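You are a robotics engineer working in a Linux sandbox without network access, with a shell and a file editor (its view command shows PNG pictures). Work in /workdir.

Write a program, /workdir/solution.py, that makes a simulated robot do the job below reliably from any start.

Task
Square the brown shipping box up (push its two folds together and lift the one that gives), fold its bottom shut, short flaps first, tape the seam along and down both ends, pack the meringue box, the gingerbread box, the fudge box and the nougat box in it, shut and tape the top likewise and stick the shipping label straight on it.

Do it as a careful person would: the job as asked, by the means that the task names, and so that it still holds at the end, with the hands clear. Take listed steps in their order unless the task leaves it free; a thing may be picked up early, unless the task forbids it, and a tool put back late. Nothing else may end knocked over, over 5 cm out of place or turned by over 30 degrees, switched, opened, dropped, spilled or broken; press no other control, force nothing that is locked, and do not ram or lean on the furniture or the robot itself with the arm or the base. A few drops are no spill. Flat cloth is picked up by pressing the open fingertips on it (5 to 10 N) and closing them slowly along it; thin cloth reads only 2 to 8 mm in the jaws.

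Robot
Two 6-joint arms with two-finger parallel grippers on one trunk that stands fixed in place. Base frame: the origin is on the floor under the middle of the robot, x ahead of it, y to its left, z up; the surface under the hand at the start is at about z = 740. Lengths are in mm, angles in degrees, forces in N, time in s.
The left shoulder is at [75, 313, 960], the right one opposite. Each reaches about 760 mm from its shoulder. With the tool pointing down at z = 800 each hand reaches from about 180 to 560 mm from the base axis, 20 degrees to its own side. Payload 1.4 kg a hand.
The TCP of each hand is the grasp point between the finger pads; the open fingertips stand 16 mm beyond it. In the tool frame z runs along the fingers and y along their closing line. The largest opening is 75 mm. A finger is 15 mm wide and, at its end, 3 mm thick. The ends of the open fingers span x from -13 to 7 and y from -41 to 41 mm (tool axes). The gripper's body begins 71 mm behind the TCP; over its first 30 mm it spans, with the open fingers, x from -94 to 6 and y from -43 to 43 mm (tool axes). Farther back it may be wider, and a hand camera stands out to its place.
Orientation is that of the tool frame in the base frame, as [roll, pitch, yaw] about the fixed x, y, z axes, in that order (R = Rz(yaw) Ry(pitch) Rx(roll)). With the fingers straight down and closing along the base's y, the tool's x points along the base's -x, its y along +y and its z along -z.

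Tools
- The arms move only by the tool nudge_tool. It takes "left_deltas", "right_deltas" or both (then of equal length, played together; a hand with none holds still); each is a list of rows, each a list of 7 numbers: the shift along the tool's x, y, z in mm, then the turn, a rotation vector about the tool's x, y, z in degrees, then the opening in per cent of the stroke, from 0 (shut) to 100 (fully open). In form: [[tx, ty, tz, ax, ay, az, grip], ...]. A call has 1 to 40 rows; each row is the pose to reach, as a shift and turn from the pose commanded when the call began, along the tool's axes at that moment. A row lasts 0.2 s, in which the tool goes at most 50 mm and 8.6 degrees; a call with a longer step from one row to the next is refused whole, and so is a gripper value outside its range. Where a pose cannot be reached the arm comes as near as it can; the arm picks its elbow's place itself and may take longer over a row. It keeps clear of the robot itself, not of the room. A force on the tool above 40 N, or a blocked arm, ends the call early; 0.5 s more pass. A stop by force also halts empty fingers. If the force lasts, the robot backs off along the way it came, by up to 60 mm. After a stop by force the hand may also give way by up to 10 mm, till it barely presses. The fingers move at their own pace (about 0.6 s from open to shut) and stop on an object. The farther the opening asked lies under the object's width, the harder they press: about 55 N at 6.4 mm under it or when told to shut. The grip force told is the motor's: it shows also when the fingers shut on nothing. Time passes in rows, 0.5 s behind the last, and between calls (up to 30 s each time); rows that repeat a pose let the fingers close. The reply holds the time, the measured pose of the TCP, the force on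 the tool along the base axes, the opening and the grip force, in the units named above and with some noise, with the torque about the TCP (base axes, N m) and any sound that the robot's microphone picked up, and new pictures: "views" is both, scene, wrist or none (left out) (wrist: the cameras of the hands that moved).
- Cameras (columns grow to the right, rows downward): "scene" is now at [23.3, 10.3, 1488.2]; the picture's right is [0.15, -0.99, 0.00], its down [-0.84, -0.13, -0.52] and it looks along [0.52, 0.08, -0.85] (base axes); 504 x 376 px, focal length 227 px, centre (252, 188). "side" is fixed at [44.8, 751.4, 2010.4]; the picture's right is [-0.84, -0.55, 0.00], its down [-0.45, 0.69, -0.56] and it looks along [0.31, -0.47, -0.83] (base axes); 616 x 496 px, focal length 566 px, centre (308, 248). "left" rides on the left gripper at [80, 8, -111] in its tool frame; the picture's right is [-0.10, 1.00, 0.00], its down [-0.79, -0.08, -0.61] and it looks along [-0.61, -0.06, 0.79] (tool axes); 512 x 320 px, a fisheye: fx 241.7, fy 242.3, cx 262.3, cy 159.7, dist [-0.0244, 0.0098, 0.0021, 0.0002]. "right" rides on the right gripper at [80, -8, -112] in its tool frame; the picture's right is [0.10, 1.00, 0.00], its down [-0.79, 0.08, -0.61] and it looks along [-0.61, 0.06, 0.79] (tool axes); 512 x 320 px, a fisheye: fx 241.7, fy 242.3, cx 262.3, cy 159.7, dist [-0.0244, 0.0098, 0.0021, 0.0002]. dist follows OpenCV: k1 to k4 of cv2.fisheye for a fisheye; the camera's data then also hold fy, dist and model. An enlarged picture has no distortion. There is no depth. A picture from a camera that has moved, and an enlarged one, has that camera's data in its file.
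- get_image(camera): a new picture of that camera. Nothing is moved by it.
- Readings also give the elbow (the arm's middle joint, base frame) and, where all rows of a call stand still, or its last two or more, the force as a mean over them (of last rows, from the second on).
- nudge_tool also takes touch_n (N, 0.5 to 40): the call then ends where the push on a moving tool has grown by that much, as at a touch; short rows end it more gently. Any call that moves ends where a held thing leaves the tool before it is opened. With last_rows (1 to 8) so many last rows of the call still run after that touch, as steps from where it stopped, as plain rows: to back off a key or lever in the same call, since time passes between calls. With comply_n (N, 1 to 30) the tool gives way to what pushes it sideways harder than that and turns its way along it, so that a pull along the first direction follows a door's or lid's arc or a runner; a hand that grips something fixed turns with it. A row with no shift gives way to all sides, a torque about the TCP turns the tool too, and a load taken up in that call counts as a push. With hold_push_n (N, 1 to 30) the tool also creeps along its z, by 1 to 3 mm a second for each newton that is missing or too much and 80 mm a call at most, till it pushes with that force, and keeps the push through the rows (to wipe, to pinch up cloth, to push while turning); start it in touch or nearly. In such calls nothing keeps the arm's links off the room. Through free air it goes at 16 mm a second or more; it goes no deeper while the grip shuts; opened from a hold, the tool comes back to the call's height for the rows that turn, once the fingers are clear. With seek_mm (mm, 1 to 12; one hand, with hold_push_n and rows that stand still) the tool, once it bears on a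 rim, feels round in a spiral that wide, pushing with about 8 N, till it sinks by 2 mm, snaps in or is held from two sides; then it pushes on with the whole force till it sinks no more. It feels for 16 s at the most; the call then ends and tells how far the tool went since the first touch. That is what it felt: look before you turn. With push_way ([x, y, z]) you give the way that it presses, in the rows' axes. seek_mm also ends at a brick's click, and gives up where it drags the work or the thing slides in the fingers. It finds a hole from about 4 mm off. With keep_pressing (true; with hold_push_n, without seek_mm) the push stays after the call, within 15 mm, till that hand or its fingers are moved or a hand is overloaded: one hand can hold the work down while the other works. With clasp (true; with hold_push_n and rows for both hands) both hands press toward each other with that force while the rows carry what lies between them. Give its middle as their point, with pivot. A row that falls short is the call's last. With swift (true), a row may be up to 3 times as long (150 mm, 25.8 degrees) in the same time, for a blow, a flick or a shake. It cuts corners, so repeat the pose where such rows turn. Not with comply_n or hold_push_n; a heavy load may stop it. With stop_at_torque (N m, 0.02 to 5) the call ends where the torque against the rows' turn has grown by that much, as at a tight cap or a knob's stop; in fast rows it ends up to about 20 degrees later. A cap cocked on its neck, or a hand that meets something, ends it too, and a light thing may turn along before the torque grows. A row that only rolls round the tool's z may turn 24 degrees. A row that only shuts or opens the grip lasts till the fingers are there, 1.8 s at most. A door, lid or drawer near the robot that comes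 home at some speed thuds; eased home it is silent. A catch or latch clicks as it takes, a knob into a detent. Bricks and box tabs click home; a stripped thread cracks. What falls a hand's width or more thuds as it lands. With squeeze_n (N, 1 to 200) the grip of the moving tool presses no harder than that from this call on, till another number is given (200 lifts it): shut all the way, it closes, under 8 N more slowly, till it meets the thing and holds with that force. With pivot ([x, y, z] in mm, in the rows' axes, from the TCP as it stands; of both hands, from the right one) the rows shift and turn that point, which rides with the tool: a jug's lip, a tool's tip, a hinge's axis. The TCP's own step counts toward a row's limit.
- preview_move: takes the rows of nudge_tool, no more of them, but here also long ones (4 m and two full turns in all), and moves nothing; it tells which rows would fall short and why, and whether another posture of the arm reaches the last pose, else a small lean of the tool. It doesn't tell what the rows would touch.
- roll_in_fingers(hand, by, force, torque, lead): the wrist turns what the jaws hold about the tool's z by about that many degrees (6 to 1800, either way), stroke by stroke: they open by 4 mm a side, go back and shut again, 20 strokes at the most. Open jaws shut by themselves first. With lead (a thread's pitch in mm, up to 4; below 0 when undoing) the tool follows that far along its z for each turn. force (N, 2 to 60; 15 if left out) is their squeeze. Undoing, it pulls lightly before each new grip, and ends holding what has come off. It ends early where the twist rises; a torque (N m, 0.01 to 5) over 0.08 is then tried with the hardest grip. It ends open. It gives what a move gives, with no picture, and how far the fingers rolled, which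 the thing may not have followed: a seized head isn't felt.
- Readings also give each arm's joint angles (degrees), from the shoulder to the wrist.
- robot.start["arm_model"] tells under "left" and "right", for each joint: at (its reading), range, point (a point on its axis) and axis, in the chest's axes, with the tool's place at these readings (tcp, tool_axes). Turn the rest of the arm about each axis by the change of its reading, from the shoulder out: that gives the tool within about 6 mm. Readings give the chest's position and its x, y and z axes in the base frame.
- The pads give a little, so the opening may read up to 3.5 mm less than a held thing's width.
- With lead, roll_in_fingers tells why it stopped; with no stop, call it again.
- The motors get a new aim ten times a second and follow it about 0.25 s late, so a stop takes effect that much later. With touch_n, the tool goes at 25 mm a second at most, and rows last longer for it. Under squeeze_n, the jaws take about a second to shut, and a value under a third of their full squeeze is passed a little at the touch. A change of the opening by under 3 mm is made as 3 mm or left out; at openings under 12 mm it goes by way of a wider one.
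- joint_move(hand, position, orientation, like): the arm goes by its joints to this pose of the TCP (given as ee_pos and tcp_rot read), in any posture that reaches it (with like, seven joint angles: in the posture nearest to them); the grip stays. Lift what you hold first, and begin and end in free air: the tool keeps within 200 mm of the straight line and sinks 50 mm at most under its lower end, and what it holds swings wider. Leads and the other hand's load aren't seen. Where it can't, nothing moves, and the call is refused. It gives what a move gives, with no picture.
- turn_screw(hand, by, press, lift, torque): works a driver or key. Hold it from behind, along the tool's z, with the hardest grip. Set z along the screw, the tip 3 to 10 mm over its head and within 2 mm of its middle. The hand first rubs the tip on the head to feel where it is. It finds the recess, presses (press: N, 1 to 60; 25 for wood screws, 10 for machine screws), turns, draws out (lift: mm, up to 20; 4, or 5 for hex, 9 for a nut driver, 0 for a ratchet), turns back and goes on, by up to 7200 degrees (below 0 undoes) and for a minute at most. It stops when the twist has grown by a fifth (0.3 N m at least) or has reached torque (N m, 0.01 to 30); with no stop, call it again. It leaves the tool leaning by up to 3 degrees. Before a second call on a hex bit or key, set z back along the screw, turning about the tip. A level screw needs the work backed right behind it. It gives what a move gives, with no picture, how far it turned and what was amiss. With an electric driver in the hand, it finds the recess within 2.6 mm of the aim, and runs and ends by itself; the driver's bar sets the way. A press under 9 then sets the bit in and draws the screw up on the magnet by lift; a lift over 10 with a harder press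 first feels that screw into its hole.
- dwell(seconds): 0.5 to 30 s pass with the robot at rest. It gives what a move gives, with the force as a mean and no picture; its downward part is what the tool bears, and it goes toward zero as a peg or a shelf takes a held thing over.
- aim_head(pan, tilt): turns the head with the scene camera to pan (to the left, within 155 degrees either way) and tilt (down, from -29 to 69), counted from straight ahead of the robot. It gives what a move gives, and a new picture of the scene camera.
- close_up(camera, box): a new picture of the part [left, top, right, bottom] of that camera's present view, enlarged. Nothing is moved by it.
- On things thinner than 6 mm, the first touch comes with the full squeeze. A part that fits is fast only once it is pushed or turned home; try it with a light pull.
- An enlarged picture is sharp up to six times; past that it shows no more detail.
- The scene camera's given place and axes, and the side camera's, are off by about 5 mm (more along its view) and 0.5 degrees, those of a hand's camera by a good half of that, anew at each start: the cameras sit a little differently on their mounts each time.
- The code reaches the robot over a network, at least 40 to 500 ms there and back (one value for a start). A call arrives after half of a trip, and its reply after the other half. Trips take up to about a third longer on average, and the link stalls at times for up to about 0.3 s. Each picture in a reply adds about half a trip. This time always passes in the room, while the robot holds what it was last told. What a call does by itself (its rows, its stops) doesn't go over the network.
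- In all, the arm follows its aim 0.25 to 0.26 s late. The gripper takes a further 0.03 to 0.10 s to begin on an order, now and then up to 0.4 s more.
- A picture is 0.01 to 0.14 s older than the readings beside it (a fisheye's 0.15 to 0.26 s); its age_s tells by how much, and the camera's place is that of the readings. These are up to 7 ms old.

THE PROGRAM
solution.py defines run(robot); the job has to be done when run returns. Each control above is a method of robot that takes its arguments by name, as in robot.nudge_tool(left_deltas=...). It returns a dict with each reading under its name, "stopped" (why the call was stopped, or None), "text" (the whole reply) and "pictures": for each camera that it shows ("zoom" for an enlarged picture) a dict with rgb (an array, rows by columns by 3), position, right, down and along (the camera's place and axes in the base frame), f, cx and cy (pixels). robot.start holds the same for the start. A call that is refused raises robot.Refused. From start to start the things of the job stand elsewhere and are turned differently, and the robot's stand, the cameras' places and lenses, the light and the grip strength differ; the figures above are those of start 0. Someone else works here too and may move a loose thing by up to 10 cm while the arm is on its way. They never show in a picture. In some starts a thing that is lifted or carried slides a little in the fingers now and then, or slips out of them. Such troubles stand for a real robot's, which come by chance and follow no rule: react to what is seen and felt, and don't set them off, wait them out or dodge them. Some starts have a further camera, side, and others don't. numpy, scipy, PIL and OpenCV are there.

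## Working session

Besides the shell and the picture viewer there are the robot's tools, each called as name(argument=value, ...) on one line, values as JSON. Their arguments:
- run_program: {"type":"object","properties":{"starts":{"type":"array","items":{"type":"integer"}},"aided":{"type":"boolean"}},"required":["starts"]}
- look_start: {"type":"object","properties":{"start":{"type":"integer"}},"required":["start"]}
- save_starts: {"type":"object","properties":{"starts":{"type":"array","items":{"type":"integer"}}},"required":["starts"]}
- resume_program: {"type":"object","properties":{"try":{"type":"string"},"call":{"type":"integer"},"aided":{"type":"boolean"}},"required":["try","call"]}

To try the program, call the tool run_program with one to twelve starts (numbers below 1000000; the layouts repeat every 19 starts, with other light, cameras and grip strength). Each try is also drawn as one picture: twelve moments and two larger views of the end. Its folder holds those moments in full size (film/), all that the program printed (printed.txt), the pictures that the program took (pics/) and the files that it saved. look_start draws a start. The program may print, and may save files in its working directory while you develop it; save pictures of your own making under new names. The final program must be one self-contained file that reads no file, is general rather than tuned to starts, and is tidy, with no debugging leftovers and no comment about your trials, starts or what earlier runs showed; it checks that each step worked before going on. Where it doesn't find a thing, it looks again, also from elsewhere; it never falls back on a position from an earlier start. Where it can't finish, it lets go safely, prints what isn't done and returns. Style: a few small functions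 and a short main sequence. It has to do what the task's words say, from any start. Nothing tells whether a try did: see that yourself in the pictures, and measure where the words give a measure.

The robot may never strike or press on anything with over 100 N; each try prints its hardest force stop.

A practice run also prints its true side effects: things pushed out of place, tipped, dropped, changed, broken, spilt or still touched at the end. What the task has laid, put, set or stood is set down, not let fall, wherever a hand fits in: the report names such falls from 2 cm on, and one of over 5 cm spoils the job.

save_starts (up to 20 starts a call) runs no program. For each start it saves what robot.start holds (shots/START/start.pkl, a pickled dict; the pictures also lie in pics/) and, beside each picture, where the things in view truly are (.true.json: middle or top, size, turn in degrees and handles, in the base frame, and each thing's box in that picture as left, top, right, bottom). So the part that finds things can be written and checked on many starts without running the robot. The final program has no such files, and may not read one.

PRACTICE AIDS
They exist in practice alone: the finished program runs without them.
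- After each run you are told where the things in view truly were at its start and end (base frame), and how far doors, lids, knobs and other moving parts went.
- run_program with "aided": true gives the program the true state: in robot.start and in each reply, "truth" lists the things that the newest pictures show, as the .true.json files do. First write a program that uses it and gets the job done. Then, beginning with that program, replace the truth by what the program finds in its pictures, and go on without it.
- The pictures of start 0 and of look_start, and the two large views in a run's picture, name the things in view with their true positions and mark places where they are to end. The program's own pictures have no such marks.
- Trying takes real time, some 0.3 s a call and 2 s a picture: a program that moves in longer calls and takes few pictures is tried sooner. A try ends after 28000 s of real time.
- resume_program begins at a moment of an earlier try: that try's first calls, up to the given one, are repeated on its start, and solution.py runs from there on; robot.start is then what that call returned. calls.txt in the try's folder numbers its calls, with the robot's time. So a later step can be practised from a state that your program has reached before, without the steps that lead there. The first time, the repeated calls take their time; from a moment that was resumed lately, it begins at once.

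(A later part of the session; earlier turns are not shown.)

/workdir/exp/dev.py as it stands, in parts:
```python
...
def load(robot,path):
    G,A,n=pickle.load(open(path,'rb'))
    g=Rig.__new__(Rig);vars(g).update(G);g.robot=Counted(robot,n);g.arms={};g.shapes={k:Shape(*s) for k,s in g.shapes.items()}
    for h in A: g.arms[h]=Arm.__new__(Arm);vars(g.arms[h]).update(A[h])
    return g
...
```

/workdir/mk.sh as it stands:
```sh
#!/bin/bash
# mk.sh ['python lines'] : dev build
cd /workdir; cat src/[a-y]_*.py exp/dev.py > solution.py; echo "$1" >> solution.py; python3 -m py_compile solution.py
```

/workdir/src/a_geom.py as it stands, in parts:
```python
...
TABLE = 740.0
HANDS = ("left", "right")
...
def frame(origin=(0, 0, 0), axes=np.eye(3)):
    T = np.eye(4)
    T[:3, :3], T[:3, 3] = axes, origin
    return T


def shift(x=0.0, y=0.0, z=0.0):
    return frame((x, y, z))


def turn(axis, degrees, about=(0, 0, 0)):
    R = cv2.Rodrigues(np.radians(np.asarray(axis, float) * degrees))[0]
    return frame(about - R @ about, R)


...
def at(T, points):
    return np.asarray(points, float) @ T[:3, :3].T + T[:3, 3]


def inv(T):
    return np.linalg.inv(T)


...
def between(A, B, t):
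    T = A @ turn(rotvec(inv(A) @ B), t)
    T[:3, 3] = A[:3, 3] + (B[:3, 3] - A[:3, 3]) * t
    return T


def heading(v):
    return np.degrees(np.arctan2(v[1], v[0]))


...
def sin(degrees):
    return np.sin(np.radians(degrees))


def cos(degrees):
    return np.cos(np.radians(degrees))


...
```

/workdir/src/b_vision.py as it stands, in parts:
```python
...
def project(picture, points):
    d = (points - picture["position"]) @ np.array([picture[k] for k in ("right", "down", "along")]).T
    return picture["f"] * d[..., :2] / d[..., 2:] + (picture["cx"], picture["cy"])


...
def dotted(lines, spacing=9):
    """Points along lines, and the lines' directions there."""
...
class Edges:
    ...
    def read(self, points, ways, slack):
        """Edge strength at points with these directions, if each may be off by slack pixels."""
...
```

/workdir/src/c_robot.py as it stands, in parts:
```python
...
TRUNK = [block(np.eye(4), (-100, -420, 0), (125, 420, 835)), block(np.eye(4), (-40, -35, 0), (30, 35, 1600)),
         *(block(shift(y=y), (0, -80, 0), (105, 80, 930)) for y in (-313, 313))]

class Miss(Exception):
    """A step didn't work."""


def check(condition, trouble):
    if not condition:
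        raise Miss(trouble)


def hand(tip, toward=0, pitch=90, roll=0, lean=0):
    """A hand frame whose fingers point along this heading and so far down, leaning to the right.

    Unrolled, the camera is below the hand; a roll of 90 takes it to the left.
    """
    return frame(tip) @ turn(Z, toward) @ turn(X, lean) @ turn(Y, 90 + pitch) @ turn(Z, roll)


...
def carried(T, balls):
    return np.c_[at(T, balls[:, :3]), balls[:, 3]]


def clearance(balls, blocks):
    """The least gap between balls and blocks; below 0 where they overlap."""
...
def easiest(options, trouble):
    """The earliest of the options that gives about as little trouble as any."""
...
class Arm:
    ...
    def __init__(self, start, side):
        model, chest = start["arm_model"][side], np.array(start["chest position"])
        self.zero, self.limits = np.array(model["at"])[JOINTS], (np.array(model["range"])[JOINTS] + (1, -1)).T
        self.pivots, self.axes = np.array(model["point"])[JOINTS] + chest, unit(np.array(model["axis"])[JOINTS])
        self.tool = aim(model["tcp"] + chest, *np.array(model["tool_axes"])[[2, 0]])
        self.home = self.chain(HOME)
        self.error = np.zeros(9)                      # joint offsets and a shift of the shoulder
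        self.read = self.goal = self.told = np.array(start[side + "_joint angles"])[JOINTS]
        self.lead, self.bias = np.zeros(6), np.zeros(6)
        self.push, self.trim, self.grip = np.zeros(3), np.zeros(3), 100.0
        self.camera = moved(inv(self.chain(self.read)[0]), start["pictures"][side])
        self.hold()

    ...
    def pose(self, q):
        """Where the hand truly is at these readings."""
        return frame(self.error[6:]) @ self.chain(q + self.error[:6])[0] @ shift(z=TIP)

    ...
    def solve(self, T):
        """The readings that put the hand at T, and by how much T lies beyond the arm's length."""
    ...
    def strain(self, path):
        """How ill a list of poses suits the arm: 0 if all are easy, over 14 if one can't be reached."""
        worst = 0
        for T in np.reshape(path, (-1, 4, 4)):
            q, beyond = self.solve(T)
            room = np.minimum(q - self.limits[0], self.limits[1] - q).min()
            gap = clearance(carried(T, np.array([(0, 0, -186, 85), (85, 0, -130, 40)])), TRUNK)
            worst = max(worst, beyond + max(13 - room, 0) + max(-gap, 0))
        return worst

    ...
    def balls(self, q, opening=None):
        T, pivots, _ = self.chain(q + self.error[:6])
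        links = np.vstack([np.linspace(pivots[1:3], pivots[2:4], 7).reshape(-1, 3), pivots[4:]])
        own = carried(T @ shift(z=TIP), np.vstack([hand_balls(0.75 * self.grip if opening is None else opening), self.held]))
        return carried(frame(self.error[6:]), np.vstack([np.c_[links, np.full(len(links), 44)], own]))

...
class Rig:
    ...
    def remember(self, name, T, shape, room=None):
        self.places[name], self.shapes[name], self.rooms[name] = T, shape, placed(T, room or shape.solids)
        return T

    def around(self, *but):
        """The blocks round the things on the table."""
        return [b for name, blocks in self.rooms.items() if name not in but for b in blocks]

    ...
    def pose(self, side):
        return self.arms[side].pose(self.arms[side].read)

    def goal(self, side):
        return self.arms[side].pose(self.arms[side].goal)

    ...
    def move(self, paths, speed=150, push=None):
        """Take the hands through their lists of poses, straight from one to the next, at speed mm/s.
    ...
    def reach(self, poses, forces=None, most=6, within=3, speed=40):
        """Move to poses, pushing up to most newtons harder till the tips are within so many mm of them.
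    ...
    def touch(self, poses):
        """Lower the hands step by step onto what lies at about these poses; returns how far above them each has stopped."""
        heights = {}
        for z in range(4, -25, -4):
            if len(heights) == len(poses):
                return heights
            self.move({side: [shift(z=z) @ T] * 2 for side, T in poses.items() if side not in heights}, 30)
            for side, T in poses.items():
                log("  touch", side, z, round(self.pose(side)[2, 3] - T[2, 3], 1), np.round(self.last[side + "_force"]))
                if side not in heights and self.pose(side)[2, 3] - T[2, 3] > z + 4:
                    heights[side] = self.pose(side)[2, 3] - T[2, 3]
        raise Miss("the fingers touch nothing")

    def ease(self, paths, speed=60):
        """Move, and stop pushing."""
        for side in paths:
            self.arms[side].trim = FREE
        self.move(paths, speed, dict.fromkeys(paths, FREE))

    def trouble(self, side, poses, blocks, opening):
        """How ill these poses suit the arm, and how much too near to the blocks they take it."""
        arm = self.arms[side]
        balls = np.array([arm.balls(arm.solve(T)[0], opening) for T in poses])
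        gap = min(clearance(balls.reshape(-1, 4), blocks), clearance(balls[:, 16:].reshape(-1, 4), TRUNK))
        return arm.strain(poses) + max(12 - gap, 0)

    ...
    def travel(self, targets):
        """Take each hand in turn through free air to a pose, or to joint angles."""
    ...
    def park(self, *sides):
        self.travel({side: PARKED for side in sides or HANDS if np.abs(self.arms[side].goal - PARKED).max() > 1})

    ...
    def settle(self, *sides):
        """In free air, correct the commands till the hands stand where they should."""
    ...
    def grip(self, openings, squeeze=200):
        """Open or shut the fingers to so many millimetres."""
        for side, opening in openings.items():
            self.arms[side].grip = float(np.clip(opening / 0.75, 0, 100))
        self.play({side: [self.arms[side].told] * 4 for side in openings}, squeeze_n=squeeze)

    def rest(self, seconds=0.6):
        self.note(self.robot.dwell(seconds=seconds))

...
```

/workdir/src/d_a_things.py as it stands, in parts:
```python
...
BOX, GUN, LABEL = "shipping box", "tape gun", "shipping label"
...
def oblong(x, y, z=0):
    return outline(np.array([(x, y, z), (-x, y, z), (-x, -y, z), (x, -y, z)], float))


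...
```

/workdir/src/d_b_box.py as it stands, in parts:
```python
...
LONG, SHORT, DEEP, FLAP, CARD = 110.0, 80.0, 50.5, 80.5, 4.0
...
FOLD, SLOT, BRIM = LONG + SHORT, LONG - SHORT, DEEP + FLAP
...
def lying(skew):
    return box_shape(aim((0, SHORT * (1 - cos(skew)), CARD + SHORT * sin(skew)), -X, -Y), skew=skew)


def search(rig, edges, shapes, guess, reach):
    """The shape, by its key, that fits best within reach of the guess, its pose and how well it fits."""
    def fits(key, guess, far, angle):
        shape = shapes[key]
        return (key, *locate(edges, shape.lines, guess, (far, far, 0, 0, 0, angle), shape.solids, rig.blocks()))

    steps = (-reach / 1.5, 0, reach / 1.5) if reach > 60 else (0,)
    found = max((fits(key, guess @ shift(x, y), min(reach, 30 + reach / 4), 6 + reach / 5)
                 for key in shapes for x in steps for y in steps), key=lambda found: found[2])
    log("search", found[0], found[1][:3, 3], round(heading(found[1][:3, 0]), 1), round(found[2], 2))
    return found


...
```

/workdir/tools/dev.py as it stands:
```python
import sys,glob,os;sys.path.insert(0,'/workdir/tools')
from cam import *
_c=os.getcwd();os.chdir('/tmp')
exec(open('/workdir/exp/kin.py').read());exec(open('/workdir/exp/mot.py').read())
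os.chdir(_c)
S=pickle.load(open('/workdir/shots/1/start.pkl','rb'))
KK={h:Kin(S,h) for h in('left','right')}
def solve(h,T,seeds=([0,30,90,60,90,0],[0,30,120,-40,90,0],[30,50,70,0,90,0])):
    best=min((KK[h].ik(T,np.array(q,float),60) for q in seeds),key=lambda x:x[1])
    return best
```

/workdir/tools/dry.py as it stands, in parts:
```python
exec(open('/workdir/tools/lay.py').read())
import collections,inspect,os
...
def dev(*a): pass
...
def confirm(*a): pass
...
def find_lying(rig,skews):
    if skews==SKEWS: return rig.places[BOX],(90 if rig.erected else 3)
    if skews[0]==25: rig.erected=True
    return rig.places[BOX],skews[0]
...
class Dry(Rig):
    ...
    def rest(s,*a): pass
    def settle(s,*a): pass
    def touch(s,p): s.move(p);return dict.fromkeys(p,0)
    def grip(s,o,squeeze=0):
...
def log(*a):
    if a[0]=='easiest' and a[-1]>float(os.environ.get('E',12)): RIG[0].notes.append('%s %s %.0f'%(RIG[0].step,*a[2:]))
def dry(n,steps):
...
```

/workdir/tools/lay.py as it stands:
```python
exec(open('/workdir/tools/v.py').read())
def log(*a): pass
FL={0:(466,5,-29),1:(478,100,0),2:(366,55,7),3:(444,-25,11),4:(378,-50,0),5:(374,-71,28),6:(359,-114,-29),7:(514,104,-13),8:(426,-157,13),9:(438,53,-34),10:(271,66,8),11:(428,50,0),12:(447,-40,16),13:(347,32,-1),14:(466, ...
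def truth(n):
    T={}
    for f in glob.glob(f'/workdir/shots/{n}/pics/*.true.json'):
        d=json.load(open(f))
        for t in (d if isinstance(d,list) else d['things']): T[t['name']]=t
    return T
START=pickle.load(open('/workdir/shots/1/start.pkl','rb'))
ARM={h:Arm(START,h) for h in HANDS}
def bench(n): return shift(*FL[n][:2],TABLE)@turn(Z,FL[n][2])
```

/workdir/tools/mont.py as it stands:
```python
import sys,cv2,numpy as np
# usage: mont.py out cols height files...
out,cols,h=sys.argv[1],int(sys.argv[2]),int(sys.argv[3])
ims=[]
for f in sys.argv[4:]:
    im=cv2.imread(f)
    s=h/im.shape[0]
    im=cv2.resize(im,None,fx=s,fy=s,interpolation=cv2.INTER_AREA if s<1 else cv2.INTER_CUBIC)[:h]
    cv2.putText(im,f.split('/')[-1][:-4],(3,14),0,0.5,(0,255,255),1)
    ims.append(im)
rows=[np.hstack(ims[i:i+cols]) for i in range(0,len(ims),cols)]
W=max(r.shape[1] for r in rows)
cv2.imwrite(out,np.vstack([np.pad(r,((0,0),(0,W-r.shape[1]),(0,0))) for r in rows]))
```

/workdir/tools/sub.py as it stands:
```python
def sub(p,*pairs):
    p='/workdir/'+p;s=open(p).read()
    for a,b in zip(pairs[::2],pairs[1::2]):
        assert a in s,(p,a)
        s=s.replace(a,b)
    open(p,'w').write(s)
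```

```bash
cd /workdir; for s in 1 2 7 4; do echo "### $s"; sed -n '/== 3/,$p' runs/089_start$s/log.txt | grep -v easiest | cut -c1-170 | head -n 42; done; python3 tools/mont.py view/a.png 4 280 $(for s in 1 2 7 4; do ls runs/089_start$s/s/* | head -4; done)
```

```text
### 1
== 3 square_up call 16 t=6 15:22
search 3 [464.   95.2 740. ] -0.2 0.49
confirm shipping box [-2.7  0.1  0. ] 0.4 0.47
  touch left 4 2.9 [-0. -2.  4.]
  touch right 4 4.6 [1. 2. 3.]
  touch left 0 -0.7 [-1. -2.  5.]
  touch right 0 -0.0 [1. 1. 4.]
  touch left -4 -1.6 [-2. -1.  8.]
  touch right -4 -3.3 [1. 0. 4.]
  touch left -8 -2.4 [-4. -1. 10.]
  touch right -8 -3.4 [-0.  0.  6.]
heights {'left': np.float64(-2.4100665837693214), 'right': np.float64(-3.387269499868694)}
10 [-9.7 -1.9 -4.4]
2 [-1.8 -1.6 -4.6]
-8 [ 7.1 -1.4 -4.9]
#36 at! | bw=178 lw=2 rw=2 | in [442.0, 179.0, 824.0] -91.0 | tips [344.4 154.3 745.2] [422.  -91.  744.6] | F [-5  2  4] [ 2  1 -2]
  touch left 4 3.5 [-4.  1. -2.]
  touch left 0 1.5 [-6.  2.  8.]
  touch left -4 1.1 [-6.  2.  9.]
sunk 6.891948314545516
#42 pinned! | bw=178 lw=2 rw=2 | in [446.0, 178.0, 824.0] -92.0 | tips [346.7 151.9 741.6] [420.8 -76.6 744.3] | F [-1  2  6] [-4 -4  2]
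#44 up10! | bw=174 lw=6 rw=6 | in [446.0, 178.0, 824.0] -92.0 | tips [347.  151.6 741.8] [421.6 -75.5 755.9] | F [0 2 6] [ 1 -3 -5]
#46 up20! | bw=165 lw=15 rw=15 | in [446.0, 179.0, 824.0] -92.0 | tips [347.2 151.9 741.9] [421.5 -71.5 781.5] | F [0 1 6] [ 1 -4 -7]
#48 up30! | bw=155 lw=25 rw=25 | in [446.0, 180.0, 824.0] -91.0 | tips [347.  152.4 742.2] [422.3 -60.8 807.4] | F [-1  1  6] [ 1 -4 -6]
#50 up42! | bw=143 lw=37 rw=37 | in [445.0, 182.0, 823.0] -91.0 | tips [346.5 153.9 742.2] [423.8 -41.7 837.2] | F [0 2 7] [ 0 -5 -4]
#52 held! | bw=142 lw=38 rw=38 | in [445.0, 182.0, 823.0] -91.0 | tips [346.8 153.7 742.3] [424.  -40.3 838.7] | F [0 1 7] [ 2 -4 -4]
#57 rest! |  | in [447.0, 183.0, 823.0] -92.0 | tips [255.1 474.7 999.6] [ 250.4 -498.   997.6] | F [-4 -5 -4] [ 5 -3  2]
search 15 [475.   97.2 740. ] -1.9 0.49
confirm shipping box [ 0.2 -0.3  0. ] 0.1 0.49
  touch left 4 3.8 [-0. -1.  3.]
  touch left 0 0.9 [ 1. -1.  4.]
  touch left -4 -2.4 [ 0. -0.  6.]
  touch left -8 -2.4 [-1. -1.  7.]
#75 squeeze! | bw=166 lw=14 rw=14 | in [446.0, 181.0, 823.0] -91.0 | tips [467.7 286.  738.4] [451.7 -70.8 777.2] | F [4 3 1] [ 2 -3  3]
#77 th25 | bw=158 lw=22 rw=22 | in [444.0, 174.0, 824.0] -91.0 | tips [465.3 279.9 739.5] [452.4 -70.5 798.7] | F [-2  4 -2] [ 0 -4 -4]
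search 25 [472.2  84.6 740. ] -1.9 0.43
#80 th40 | bw=144 lw=36 rw=36 | in [443.0, 154.0, 826.0] -92.0 | tips [463.  261.9 742.3] [450.7 -71.2 832. ] | F [-4  2 -3] [-1 -2 -5]
#82 th55 | bw=129 lw=51 rw=51 | in [443.0, 127.0, 827.0] -92.0 | tips [463.2 234.1 743.4] [450.3 -71.3 860.8] | F [2 5 2] [-1 -3 -4]
#84 th70 | bw=112 lw=68 rw=68 | in [443.0, 89.0, 828.0] -91.0 | tips [463.4 196.4 745.2] [452.4 -71.4 882. ] | F [0 4 2] [-1 -2 -2]
#86 th85 | bw=98 lw=82 rw=82 | in [443.0, 51.0, 827.0] -91.0 | tips [461.8 159.1 741.3] [453.5 -71.1 893.4] | F [1 5 2] [-1 -2 -1]
#88 th100 | bw=76 lw=104 rw=104 | in [441.0, 38.0, 829.0] -91.0 | tips [460.6 147.2 744.6] [452.  -28.9 892.8] | F [-2  1  2] [-13  -7  -1]
#90 th115 | bw=61 lw=119 rw=119 | in [440.0, 37.0, 827.0] -91.0 | tips [458.2 147.3 743.3] [451.5   6.4 877.4] | F [-10  -2   1] [-12  -6   0]
### 2
== 3 square_up call 16 t=6 15:22
search 3 [360.3  54.  740. ] 6.3 0.48
confirm shipping box [0.7 0.2 0. ] 0.0 0.48
  touch left 4 2.9 [ 2. -0.  3.]
  touch right 4 5.2 [ 1. -0.  4.]
  touch left 0 -1.5 [-4.  0.  4.]
  touch right 0 0.8 [ 1. -1.  5.]
  touch left -4 -1.3 [-2. -0.  5.]
  touch right -4 0.3 [ 0. -3. 10.]
  touch left -8 -1.8 [-1. -1.  6.]
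  touch right -8 0.3 [-2. -4.  9.]
heights {'right': np.float64(0.33281843953864154), 'left': np.float64(-1.7591895085157603)}
10 [16.5 -3.1 -8.4]
2 [14.8 -2.7 -8. ]
-8 [ 8.4 -1.1 -8.3]
#34 at! | bw=178 lw=2 rw=2 | in [311.0, 129.0, 823.0] -83.0 | tips [484.6 162.3 741.3] [ 364.2 -130.8  748.3] | F [13  0 -1] [ 3  0 -3]
  touch left 4 -0.6 [13.  1. -2.]
  touch left 0 -1.8 [5. 0. 3.]
  touch left -4 -1.8 [5. 1. 4.]
  touch left -8 -1.8 [5. 1. 6.]
sunk 9.847445728098137
#41 pinned! | bw=178 lw=2 rw=2 | in [309.0, 132.0, 823.0] -83.0 | tips [483.9 165.8 738.4] [ 364.2 -123.4  748. ] | F [-10   1  11] [-4 -5  2]
#43 up10! | bw=178 lw=2 rw=2 | in [309.0, 136.0, 823.0] -83.0 | tips [483.7 165.9 738.1] [ 368.3 -108.1  772.9] | F [-9  2  9] [-1 -2 -5]
#45 up20! | bw=178 lw=2 rw=2 | in [309.0, 136.0, 823.0] -83.0 | tips [483.7 165.9 738.1] [ 367.1 -100.   800.9] | F [-9  1  9] [ 0 -2 -4]
#47 up30! | bw=178 lw=2 rw=2 | in [309.0, 136.0, 823.0] -83.0 | tips [483.6 165.6 738.2] [363.8 -85.5 827.4] | F [-8  1 10] [ 0 -2 -4]
#49 up42! | bw=178 lw=2 rw=2 | in [309.0, 136.0, 823.0] -83.0 | tips [484.3 165.5 738.5] [361.7 -65.  854.2] | F [-8  0 10] [ 1 -2 -6]
#51 held! | bw=178 lw=2 rw=2 | in [309.0, 136.0, 823.0] -83.0 | tips [484.1 165.5 738.2] [361.  -64.8 855.1] | F [-8 -1 10] [ 1  0 -4]
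#56 rest! |  | in [307.0, 135.0, 823.0] -83.0 | tips [258.9 479.1 999.4] [ 262.6 -490.6  998. ] | F [4 3 3] [ 1  1 -4]
search 3 [357.3  61.2 740. ] 6.9 0.48
confirm shipping box [ 0.4 -0.1  0. ] 0.1 0.48
  touch left 4 6.0 [0. 2. 4.]
  touch right 4 4.8 [0. 2. 3.]
  touch left 0 1.7 [0. 1. 3.]
  touch right 0 0.9 [-0.  1.  4.]
  touch left -4 0.3 [-1.  1.  8.]
  touch right -4 -3.2 [0. 1. 4.]
  touch left -8 0.3 [-1.  1.  7.]
  touch right -8 -3.7 [0. 1. 5.]
#72 squeeze! | bw=178 lw=2 rw=2 | in [307.0, 131.0, 824.0] -82.0 | tips [324.7 245.2 744.1] [ 362.9 -114.1  747.3] | F [-1  4 -2] [-4 -5 -2]
#74 th12 | bw=178 lw=2 rw=2 | in [306.0, 134.0, 829.0] -82.0 | tips [325.3 243.9 744.4] [ 362.4 -114.   765.4] | F [-5  5  1] [-1 -3 -5]
#76 th25 | bw=178 lw=2 rw=2 | in [303.0, 138.0, 839.0] -82.0 | tips [322.  239.6 745.7] [ 363.  -114.4  800.7] | F [-2  7 -5] [ 0 -3 -5]
search 4 [363.6  53.  740. ] 9.7 0.41
### 7
== 3 square_up call 16 t=6 15:22
search 3 [510.  109.8 740. ] -12.9 0.51
confirm shipping box [1.1 0.6 0. ] 0.1 0.45
  touch left 4 2.4 [1. 0. 4.]
  touch right 4 4.2 [-1.  0.  3.]
  touch left 0 0.4 [ 1. -0.  6.]
  touch right 0 -0.0 [0. 1. 3.]
  touch left -4 -0.5 [-1.  0.  9.]
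  touch right -4 -1.0 [-1.  1.  6.]
  touch left -8 -1.1 [-2.  0. 12.]
  touch right -8 -1.0 [-1. -1.  9.]
heights {'left': np.float64(-1.1122700209010645), 'right': np.float64(-1.043208784480612)}
10 [-5.7 -2.7 -3.9]
2 [ 1.9 -3.1 -3.9]
-8 [ 5.8 -2.2 -5.9]
#38 at! | bw=178 lw=2 rw=2 | in [496.0, 192.0, 823.0] -103.0 | tips [404.8 193.1 745.5] [430.6 -63.6 745.9] | F [-7  0  5] [ 2  1 -2]
  touch left 4 2.5 [-6.  1. -1.]
  touch left 0 1.5 [-6.  1.  9.]
  touch left -4 1.6 [-9.  2. 11.]
sunk 6.439161089473373
#44 pinned! | bw=178 lw=2 rw=2 | in [504.0, 191.0, 823.0] -102.0 | tips [410.1 188.7 743.5] [430.4 -44.  747.7] | F [-3  1  8] [-6 -4  3]
#46 up10! | bw=173 lw=7 rw=7 | in [504.0, 191.0, 824.0] -102.0 | tips [410.  188.4 743.4] [432.4 -41.  763.1] | F [-3  3  8] [-1 -2 -6]
#48 up20! | bw=178 lw=2 rw=2 | in [504.0, 191.0, 823.0] -102.0 | tips [410.4 188.2 743.5] [440.1 -28.6 799.3] | F [-3  1  8] [ 1  0 -4]
#50 up30! | bw=178 lw=2 rw=2 | in [504.0, 191.0, 823.0] -102.0 | tips [410.2 187.9 743.6] [443.6 -15.7 823.3] | F [-2  1  8] [ 0 -1 -5]
#52 up42! | bw=178 lw=2 rw=2 | in [504.0, 191.0, 823.0] -102.0 | tips [410.2 187.9 743.6] [446.9   6.9 851.8] | F [-2  1  7] [-3 -2 -2]
#54 held! | bw=178 lw=2 rw=2 | in [504.0, 191.0, 824.0] -102.0 | tips [410.2 187.9 743.6] [445.9   7.4 852.3] | F [-2  1  9] [-3 -3 -3]
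#59 rest! |  | in [495.0, 195.0, 823.0] -102.0 | tips [ 263.8  482.  1000.2] [ 250.6 -494.1  993.9] | F [-5 -5 -5] [ 0  0 -4]
search 3 [518.6 113.  740. ] -11.9 0.49
confirm shipping box [0.4 0.2 0. ] 0.0 0.5
  touch left 4 5.7 [1. 1. 5.]
  touch right 4 4.7 [1. 0. 2.]
  touch left 0 2.2 [ 0. -1.  3.]
  touch right 0 0.7 [1. 0. 3.]
  touch left -4 -0.8 [3. 0. 5.]
  touch right -4 -2.6 [ 1. -1.  2.]
  touch left -8 -0.8 [4. 2. 7.]
  touch right -8 -3.7 [-0. -2.  6.]
#77 squeeze! | bw=178 lw=2 rw=2 | in [495.0, 196.0, 823.0] -102.0 | tips [595.6 296.3 740.1] [442.4 -43.5 747. ] | F [15  6  3] [-5 -3  3]
#79 th12 | bw=178 lw=2 rw=2 | in [498.0, 202.0, 827.0] -102.0 | tips [595.6 293.6 741. ] [446.  -40.3 766.8] | F [15  4  2] [-1 -2 -5]
#81 th25 | bw=178 lw=2 rw=2 | in [484.0, 160.0, 824.0] -103.0 | tips [583.1 254.  741.9] [452.6 -36.6 806. ] | F [-10   0  -1] [-1 -2 -4]
search 4 [504.   76.4 740. ] -14.0 0.47
MISS square_up the folds don't give
### 4
== 3 square_up call 16 t=6 15:22
search 3 [372.5 -50.7 740. ] 0.6 0.49
confirm shipping box [0.2 0.1 0. ] 0.1 0.42
  touch left 4 4.8 [ 0. -0.  4.]
  touch right 4 3.2 [ 0. -2.  3.]
  touch left 0 1.3 [ 1. -0.  3.]
  touch right 0 0.8 [ 1. -2.  6.]
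  touch left -4 1.2 [-0. -0.  7.]
  touch right -4 0.8 [-1. -2.  9.]
heights {'left': np.float64(1.150402118799434), 'right': np.float64(0.7695123362285585)}
STOP None ["left hand out of reach, approached as far as the arm can: row 5 (row 5: the arm would meet the robot's body; short by 6.0 mm and 0.0 degrees)"]
STOP None ["left hand out of reach, approached as far as the arm can: row 1 (row 1: the arm would meet the robot's body; short by 6.0 mm and 0.0 degrees)"]
10 [-1.3  5.9  2.1]
STOP None ["left hand out of reach, approached as far as the arm can: row 2 (row 2: the arm would meet the robot's body; short by 7.0 mm and 1.0 degrees)"]
2 [-0.3  4.1  1.4]
-8 [ 3.9  2.6 -0.5]
#38 at! | bw=178 lw=2 rw=2 | in [336.0, 28.0, 823.0] -90.0 | tips [248.7  10.5 753.2] [ 332.4 -235.7  747.8] | F [-6  7  8] [0 0 0]
  touch left 4 8.1 [-5.  3.  4.]
sunk -0.1224071480423845
STOP None ["left hand out of reach, approached as far as the arm can: row 3 (row 3: the arm would meet the robot's body; short by 4.0 mm and 1.0 degrees)"]
#44 pinned! | bw=178 lw=2 rw=2 | in [336.0, 28.0, 824.0] -90.0 | tips [247.7   9.4 754. ] [ 332.7 -234.1  747.7] | F [0 1 0] [ -3 -10   8]
#46 up10! | bw=178 lw=2 rw=2 | in [337.0, 34.0, 824.0] -89.0 | tips [248.   11.9 754.4] [ 331.8 -213.7  771.7] | F [0 0 0] [-1 -1 -4]
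#48 up20! | bw=178 lw=2 rw=2 | in [337.0, 34.0, 824.0] -89.0 | tips [248.5  12.3 754.4] [ 331.6 -205.4  797.9] | F [ 0 -1  1] [ 0 -2 -5]
#50 up30! | bw=178 lw=2 rw=2 | in [337.0, 34.0, 824.0] -89.0 | tips [248.2  12.1 754.3] [ 332.  -193.   824.7] | F [0 0 0] [ 0 -2 -5]
#52 up42! | bw=178 lw=2 rw=2 | in [337.0, 34.0, 824.0] -89.0 | tips [248.2  12.1 754.3] [ 333.  -173.4  852.2] | F [0 0 0] [ 0 -1 -5]
#54 held! | bw=178 lw=2 rw=2 | in [337.0, 34.0, 824.0] -89.0 | tips [248.2  12.1 754.3] [ 332.3 -173.   853.3] | F [0 0 0] [ 1 -1 -5]
#59 rest! |  | in [337.0, 34.0, 824.0] -89.0 | tips [252.4 469.2 998.2] [ 263.2 -493.6 1002.3] | F [ 0 -1 -4] [ 0  2 -4]
search 3 [377.5 -45.8 740. ] 1.9 0.48
confirm shipping box [ 0.3 -0.1  0. ] 0.0 0.49
  touch left 4 6.5 [-0. -2.  4.]
  touch right 4 5.1 [ 1. -2.  4.]
  touch left 0 2.4 [ 0. -2.  4.]
  touch right 0 1.6 [ 0. -1.  4.]
  touch left -4 -1.0 [-0. -1.  5.]
  touch right -4 -2.5 [ 2. -2.  5.]
  touch left -8 -1.0 [-1. -2.  8.]
  touch right -8 -3.0 [-1. -2.  7.]
#77 squeeze! | bw=178 lw=2 rw=2 | in [337.0, 33.0, 824.0] -89.0 | tips [362.2 141.3 744.7] [ 342.2 -218.7  747.8] | F [-2  3 -1] [ 3 -5  0]
#79 th12 | bw=178 lw=2 rw=2 | in [336.0, 37.0, 830.0] -89.0 | tips [362.  140.  744.4] [ 340.7 -218.7  768.6] | F [-6  8  2] [ 0 -2 -5]
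#81 th25 | bw=178 lw=2 rw=2 | in [337.0, 41.0, 839.0] -89.0 | tips [363.4 135.1 746.4] [ 340.5 -219.2  803.9] | F [-3  6 -2] [ 0 -2 -4]
search 4 [384.6 -47.2 740. ] 3.6 0.37
MISS square_up the folds don't give
```

View /workdir/view/a.png

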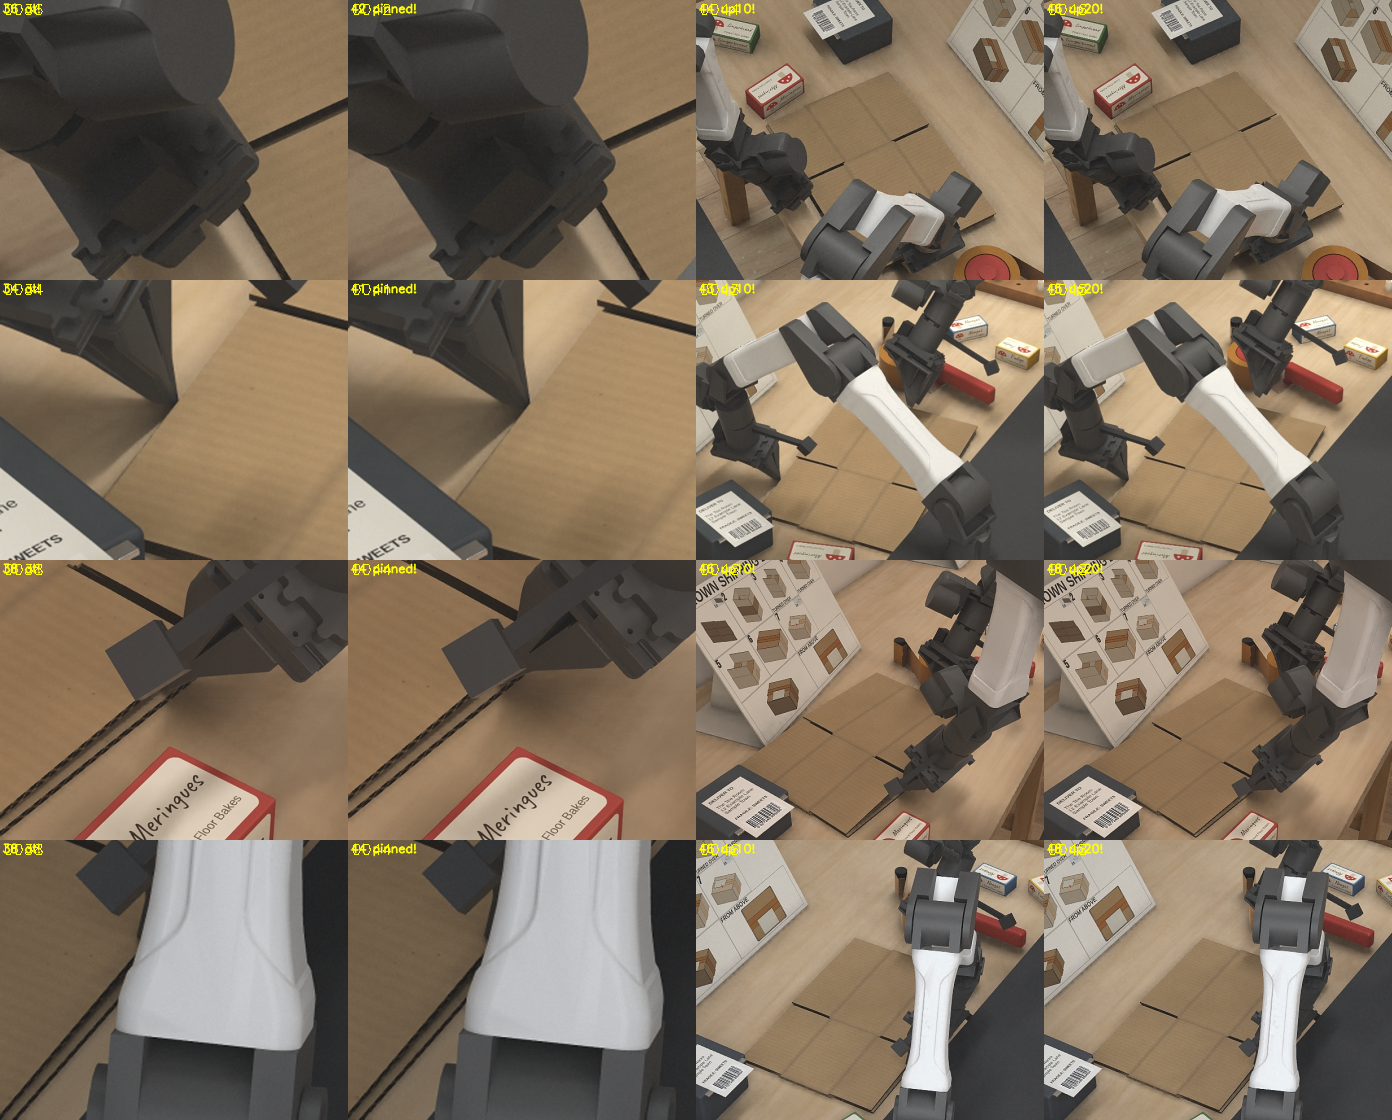

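```bash
cd /workdir
cat > src/e_square.py <<'E'

# ---------------------------------------------------------------- squaring up

SKEWS = (3, 90, 20, 50, 84, 96, 72, 61, 40, 30, 11)
LEDGE = 60.0     # where along the near edge the lower long flap is pinned


def pin(bench, out, z, pitch, lean):
    """The left hand's shut tips at the upper short flap's near edge."""
    return bench @ hand((CARD - BRIM - out, LEDGE, z), 0, pitch, 90, -lean)


def fork(bench, skew, along, pitch, lean):
    """The right hand with the right fold between its open fingers."""
    fold = np.array([along, -SLOT - 2 * SHORT * cos(skew), 2 * SHORT * sin(skew) + 2 * CARD])
    behind = np.interp(skew, (3, 90, 120, 150), (2, 3, 11, 24))
    return bench @ hand(fold - (0, behind, 14), pitch=pitch, lean=lean) @ shift(y=7.5 / sin(lean))


def pin_trouble(rig, bench, way=(66, 5)):
    return rig.trouble("left", [pin(bench, 20, 7, *way), pin(bench, -14, 12, *way)], rig.around(BOX), 0)


def fork_trouble(rig, bench, stages, way=(-15, 80, 20)):
    forks = [fork(bench @ shift(y=y), skew, *way) for y, skew in stages]
    return rig.trouble("right", forks, rig.around(BOX), 15 / sin(way[2]))


def forking(rig, bench, stages, alongs):
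    """Where along the fold and how steeply the right hand best forks it; the fingers are set for that."""
    ways = [(along, pitch, lean) for lean in (24, 16) for pitch in (85, 78, 70, 92, 62, 54) for along in alongs]
    way = easiest(ways, lambda way: fork_trouble(rig, bench, stages, way))
    rig.grip({"left": 0, "right": 15 / sin(way[2])})
    return way


def make_room(rig, bench):
    """Slide the flat box to where both hands can get at it, unless it lies so; returns its bench frame."""
    def trouble(spot):
        rim = np.c_[dotted(oblong(BRIM, FOLD, 8), 20)[0], np.zeros(62)]
        gap = min(clearance(carried(between(bench, spot, t), rim), rig.around(BOX)) for t in (0.3, 0.6, 1))
        return pin_trouble(rig, spot) + fork_trouble(rig, spot, [(-10, 2)]) + 2 * max(12 - gap, 0) + 6 * (spot is not bench)

    def presser(T, z=0):
        return T @ hand((25, -10, 13 + z), 0, 72)

    steps = sorted(((x, y, yaw) for x in range(-60, 181, 20) for y in (0, -15, 15, -30, 30) for yaw in (0, -10, 10)),
                   key=lambda step: np.linalg.norm(step * np.array([1, 1, 3])))
    spot = easiest([bench] + [shift(x + 10, y) @ bench @ turn(Z, yaw) for x, y, yaw in steps], trouble)
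    log("room", (spot - bench)[:2, 3], heading(spot[:3, 0]), round(trouble(bench)), round(trouble(spot)))
    if spot is bench:
        return bench
    side = easiest(HANDS, lambda side: rig.trouble(side, [presser(bench), presser(spot)], rig.around(BOX), 75))
    rig.grip({side: 75})
    rig.travel({side: presser(bench, 90)})
    rig.move({side: presser(bench, 20)})
    confirm(rig, BOX)
    height = rig.touch({side: presser(bench)})[side]
    rig.move({side: presser(bench, height)}, 30, {side: -5 * Z})
    rig.reach({side: presser(spot, height)}, {side: -5 * Z}, within=4)
    dev(rig, "slid!")
    rig.ease({side: [rig.pose(side), shift(z=90) @ rig.pose(side)]})
    rig.remember(BOX, spot, lying(3))
    rig.park()
    return find_lying(rig, (3,))[0]


def pin_ledge(rig, bench, way, top):
    """From the top of the flat box, bring the left tips round onto the lower flap where it juts out."""
    aim_below = 3.5
    for depth in (8, 15, 22):
        rig.move({"left": [pin(bench, 2 - depth, top + 9, *way), pin(bench, 26 - depth, top + 9, *way),
                           pin(bench, 26 - depth, top - aim_below, *way)]}, 40)
        rig.settle("left")
        rig.move({"left": pin(bench, -depth, top - aim_below, *way)}, 25)
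        log("at", at(inv(bench), rig.pose("left")[:3, 3]) - (CARD - BRIM - 0, LEDGE, top))
        sunk = 8 - rig.touch({"left": pin(bench, -depth, top - 8, *way)})["left"]
        log("sunk", sunk)
        if 4 < sunk < 8.7:
            return rig.bear({"left": rig.pose("left")}, {"left": -12 * Z})
        aim_below += 2 * np.sign(6 - sunk)
    raise Miss("the fingers find no hold on the lower flap")


def prise(rig, bench):
    """Take the folds off their dead centre: hold the lower layer down, push the right fold in and lift it."""
    pinning = easiest([(pitch, lean) for pitch in (60, 66, 71) for lean in (5, 15)], lambda way: pin_trouble(rig, bench, way))
    way, left = forking(rig, bench, [(-10, 2), (0, 36)], (-40, -15, 15)), bench[:3, 1]
    landing = {"left": pin(bench, -14, 12.5, *pinning), "right": fork(bench @ shift(y=-10), 2, *way)}
    rig.travel({side: shift(z=100) @ T for side, T in landing.items()})
    rig.move({side: shift(z=22) @ T for side, T in landing.items()})
    confirm(rig, BOX)
    rig.settle(*HANDS)
    heights = rig.touch(landing)
    pin_ledge(rig, bench, pinning, 12.5 + heights["left"])
    level = shift(z=heights["right"]) @ bench
    level = rig.bear({"right": fork(level, 2, *way)}, {"right": 6 * left - 3 * Z})["right"] @ level
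    dev(rig, "pinned")
    for skew, speed, push in ((7, 15, 6), (15, 30, 5), (25, 50, 4), (38, 50, 4)):
        rig.move({"right": fork(level, skew, *way)}, speed, {"right": push * left})
        dev(rig, "up%d" % skew)
    rig.rest(6)
    dev(rig, "held!")
    rig.move({"right": fork(level, 15, *way)}, 60, {"right": left})
    off = fork(level @ shift(y=-8), 12, *way)
    rig.ease({"left": [rig.goal("left"), shift(z=100) @ rig.goal("left") @ shift(z=-20)], "right": [off, shift(z=100) @ off]}, 80)
    rig.park()


def erect(rig, bench, first):
    """Push the folds together, lift the right one and take it past square, since the card springs back."""
    def slide(skew):
        return 2 * SHORT * (cos(min(first, 85)) - cos(min(skew, 85)))

    def stop(skew, way=None):
        along, pitch = way or stopping
        tip = (along, FOLD + 2 - slide(skew), np.interp(skew, (15, 30, 55), (0, 8, 13)))
        return levels["left"] @ hand(tip, pitch=pitch, lean=-np.interp(skew, (20, 85, 115), (0, 33, 53)))

    def lifter(skew):
        return fork(levels["right"] @ shift(y=-slide(skew)), skew, *way)

    left, levels = bench[:3, 1], dict.fromkeys(HANDS, bench)
    ways = [(along, pitch) for pitch in (85, 78, 70, 92, 62, 54) for along in (-15, 10, -38, 35)]
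    stopping = easiest(ways, lambda way: rig.trouble(
        "left", [frame(9 * left) @ stop(first, way), stop(55, way), stop(115, way)], rig.around(BOX), 0))
    way = forking(rig, bench, [(-9, first), (-slide(90), 90), (-slide(90), 138)], (-15, 10, -38, 35))
    beside = {"left": frame(9 * left) @ stop(first), "right": frame(-9 * left) @ lifter(first)}
    rig.travel({side: shift(z=100) @ T for side, T in beside.items()})
    rig.move({side: shift(z=22) @ T for side, T in beside.items()})
    confirm(rig, BOX)
    rig.settle(*HANDS)
    rig.move({"right": shift(z=-3) @ beside["right"]}, 40)
    if first < 25:
        levels["left"] = shift(z=rig.touch({"left": beside["left"]})["left"]) @ bench
    slips = rig.bear({"left": stop(first), "right": shift(z=-3) @ lifter(first)}, {"left": -4 * left - 2 * Z, "right": 4 * left})
    levels = {side: frame(left * (slips[side][:3, 3] @ left)) @ levels[side] for side in HANDS}
    dev(rig, "squeeze")
    for skew in (skew for skew in (12, 25, 40, 55, 70, 85, 100, 115) if skew > first):
        ahead, down = np.interp(skew, (100, 115), (4, 3)), np.interp(skew, (12, 70, 100, 115), (0, 2, 4, 6))
        rig.move({"left": stop(skew), "right": lifter(skew)}, 60, {"left": -ahead * left, "right": ahead * left - down * Z})
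        dev(rig, "th%d" % skew)
        if skew == 25:
            check(find_lying(rig, (25, 15, 4))[1] > 4, "the folds don't give")
    rig.move({"right": lifter(115)}, push={"right": left - 7 * Z})
    rig.ease({"left": [stop(115) @ shift(z=-10), shift(z=20) @ stop(115) @ shift(z=-60)]}, 100)
    rig.remember(BOX, bench @ shift(y=-slide(90)), lying(115))
    rig.park("left")
    for skew, down in ((125, 5), (140, 3)):
        rig.move({"right": lifter(skew)}, 60, {"right": 0.5 * left - down * Z})
    rig.rest(22)
    dev(rig, "held!")
    rig.ease({"right": [lifter(125), lifter(110), lifter(95), frame(40 * Z - 40 * left) @ lifter(90)]})
    rig.remember(BOX, rig.places[BOX], lying(90))
    rig.park()


def square_up(rig):
    bench, skew = find_lying(rig, SKEWS)
    if skew < 10:
        prise(rig, make_room(rig, bench))
        bench, skew = find_lying(rig, (12, 3, 7, 17, 23))
        check(skew > 5, "the folds stay flat")
    if skew < 80:
        erect(rig, bench, skew)
        check(find_lying(rig, SKEWS)[1] > 80, "the box doesn't stay square")
E
python3 - <<'E'
exec(open('tools/sub.py').read())
sub('src/c_robot.py','''        balls = np.array([arm.balls(arm.solve(T)[0], opening) for T in poses])
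        gap = min(clearance(balls.reshape(-1, 4), blocks), clearance(balls[:, 16:].reshape(-1, 4), TRUNK))
''','''        gap = min(clearance(arm.balls(arm.solve(T)[0], opening), blocks) for T in poses)
''','''np.array([(0, 0, -186, 85), (85, 0, -130, 40)])), TRUNK)''','''BULK), TRUNK)''',
'''

class Miss''','''BULK = np.array([(0, 0, -186, 85), (85, 0, -130, 40), (-45, 67, -102, 34), (-45, -67, -102, 34)])   # kept off the trunk


class Miss''',
'''    def ease(self, paths''','''    def bear(self, poses, forces):
        """Push on what lies at about these poses, and stay where that stops the hands; returns their shifts from the poses."""
        self.move(poses, 30, {side: forces[side] * Z / 2 for side in poses})
        self.move({side: [T] * 2 for side, T in poses.items()}, 30, forces)
        shifts = {side: frame(self.pose(side)[:3, 3] - T[:3, 3]) for side, T in poses.items()}
        log("bear", {side: S[:3, 3] for side, S in shifts.items()})
        self.move({side: shifts[side] @ T for side, T in poses.items()}, 30)
        return shifts

    def ease(self, paths''',
'''            if len(heights) == len(poses):
                return heights
            self.move''','''            if len(heights) == len(poses):
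                self.move({side: shift(z=heights[side]) @ T for side, T in poses.items()}, 30)
                log("touch", {side: round(h, 1) for side, h in heights.items()})
                return heights
            self.move''',
'''                log("  touch", side, z, round(self.pose(side)[2, 3] - T[2, 3], 1), np.round(self.last[side + "_force"]))
''','')
sub('tools/dry.py','''    def settle(s,*a): pass''','''    def settle(s,*a): pass
    def bear(s,p,f): s.move(p);return dict.fromkeys(p,np.eye(4))''','''def touch(s,p): s.move(p);return dict.fromkeys(p,0)''','''def touch(s,p): s.move(p);return dict.fromkeys(p,1)''',
'''    if a[0]=='easiest\'''','''    if a[0]=='room' and a[1].any(): RIG[0].notes.append(str(a[1:]))
    if a[0]=='easiest\'''')
sub('src/e_square.py','''        rim = np.c_[dotted(oblong(BRIM, FOLD, 8), 20)[0], np.zeros(62)]
''','','''    steps = sorted''','''    rim = np.pad(dotted(oblong(BRIM, FOLD, 8), 20)[0], ((0, 0), (0, 1)))
    steps = sorted''')
E
time E=7 python3 tools/dry.py 'range(19)' '[3]'
```

```text
0 3square l-reach -9 erect:146; 3square l-limit 0 erect:146 ['3square  14']
1  
2  ['3square  9', '(array([50., 15.]), np.float64(-2.9999999999999996), 46, 6)']
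3  ['(array([10., 15.]), np.float64(11.0), 12, 6)']
4  ['3square  7', '(array([30., 15.]), np.float64(0.0), 35, 7)']
5 3square l-reach -6 make_room:62; 3square l-limit 1 make_room:62 ['3square  10', '(array([70., 30.]), np.float64(28.0), 42, 6)']
6 3square l-reach -9 make_room:62 ['(array([30.,  0.]), np.float64(-29.000000000000004), 21, 6)']
7 3square l-reach -10 erect:129 ['3square [35, 78] 7']
8  
9 3square l-limit 0 erect:146 
10  ['3square  12', '(array([150., -15.]), np.float64(8.0), 52, 6)']
11  
12  ['3square  7', '(array([-10.,  15.]), np.float64(5.999999999999999), 20, 6)']
13  ['3square  11', '(array([50.,  0.]), np.float64(-11.0), 52, 9)']
14  ['3square  19', '(array([-50.,  30.]), np.float64(7.0000000000000036), 45, 15)']
15  
16 3square l-shi 1 erect:135 ['3square [35, 85] 12']
17 3square r-limit 0 erect:153 ['(array([-10.,  30.]), np.float64(16.0), 30, 6)', '3square [-38, 54] 12']
18  ['3square  7', '(array([30., 15.]), np.float64(0.0), 34, 7)']
real	0m21.057s
user	0m20.494s
sys	0m0.597s
```

```bash
cd /workdir; python3 - <<'E'
exec(open('tools/sub.py').read())
sub('src/e_square.py','range(-60, 181, 20)','range(0, 201, 15)','shift(x + 10, y)','shift(x, y)','[presser(bench), presser(spot)]','[presser(bench, 90), presser(bench), presser(spot, 90)]',
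'for x, y, yaw in steps]','for x, y, yaw in steps[1:]]')
E
python3 - <<'E'
exec(open('/workdir/tools/lay.py').read())
ims=[]
for n in range(19):
    st=pickle.load(open(f'/workdir/shots/{n}/start.pkl','rb'));p=st['pictures']['scene']
    g=np.stack(np.meshgrid(np.arange(420,100,-1.),np.arange(160,-160,-1.),TABLE,indexing='ij'),-1)[:,:,0]
    P=at(bench(n),(-129,60,4));g=g+(0,P[1],0)
    im=cv2.remap(p['rgb'][:,:,::-1].copy(),project(p,g).astype(np.float32),None,cv2.INTER_CUBIC)
    cv2.circle(im,(160,int(420-P[0])),4,(0,0,255),1);cv2.putText(im,str(n),(4,20),0,.7,(0,255,255),2);ims.append(im[:,60:260])
ims+= [ims[0]*0]*2
cv2.imwrite('/workdir/view/a.png',np.vstack([np.hstack(ims[i:i+7]) for i in(0,7,14)]))
E
E=9 python3 tools/dry.py '[3,5,6,12,14,17]' '[3]'; ./mk.sh 'LAST=3;TRIES=1;ALL={"square_up"}'
```

```text
3  ['(array([15., 15.]), np.float64(11.0), 12, 6)']
5 3square r-reach -4 prise:106; 3square r-limit 0 prise:106 ['(array([60., 30.]), np.float64(28.0), 42, 6)']
6  ['(array([15.,  0.]), np.float64(-29.000000000000004), 21, 6)']
12  ['(array([ 0., 15.]), np.float64(5.999999999999999), 20, 6)']
14 3square r-reach -25 erect:153; 3square r-limit 0 erect:153 ['3square  24', '(array([ 0., 15.]), np.float64(27.000000000000004), 45, 23)']
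17  ['3square  9', '(array([ 0., 30.]), np.float64(16.0), 30, 9)']
```

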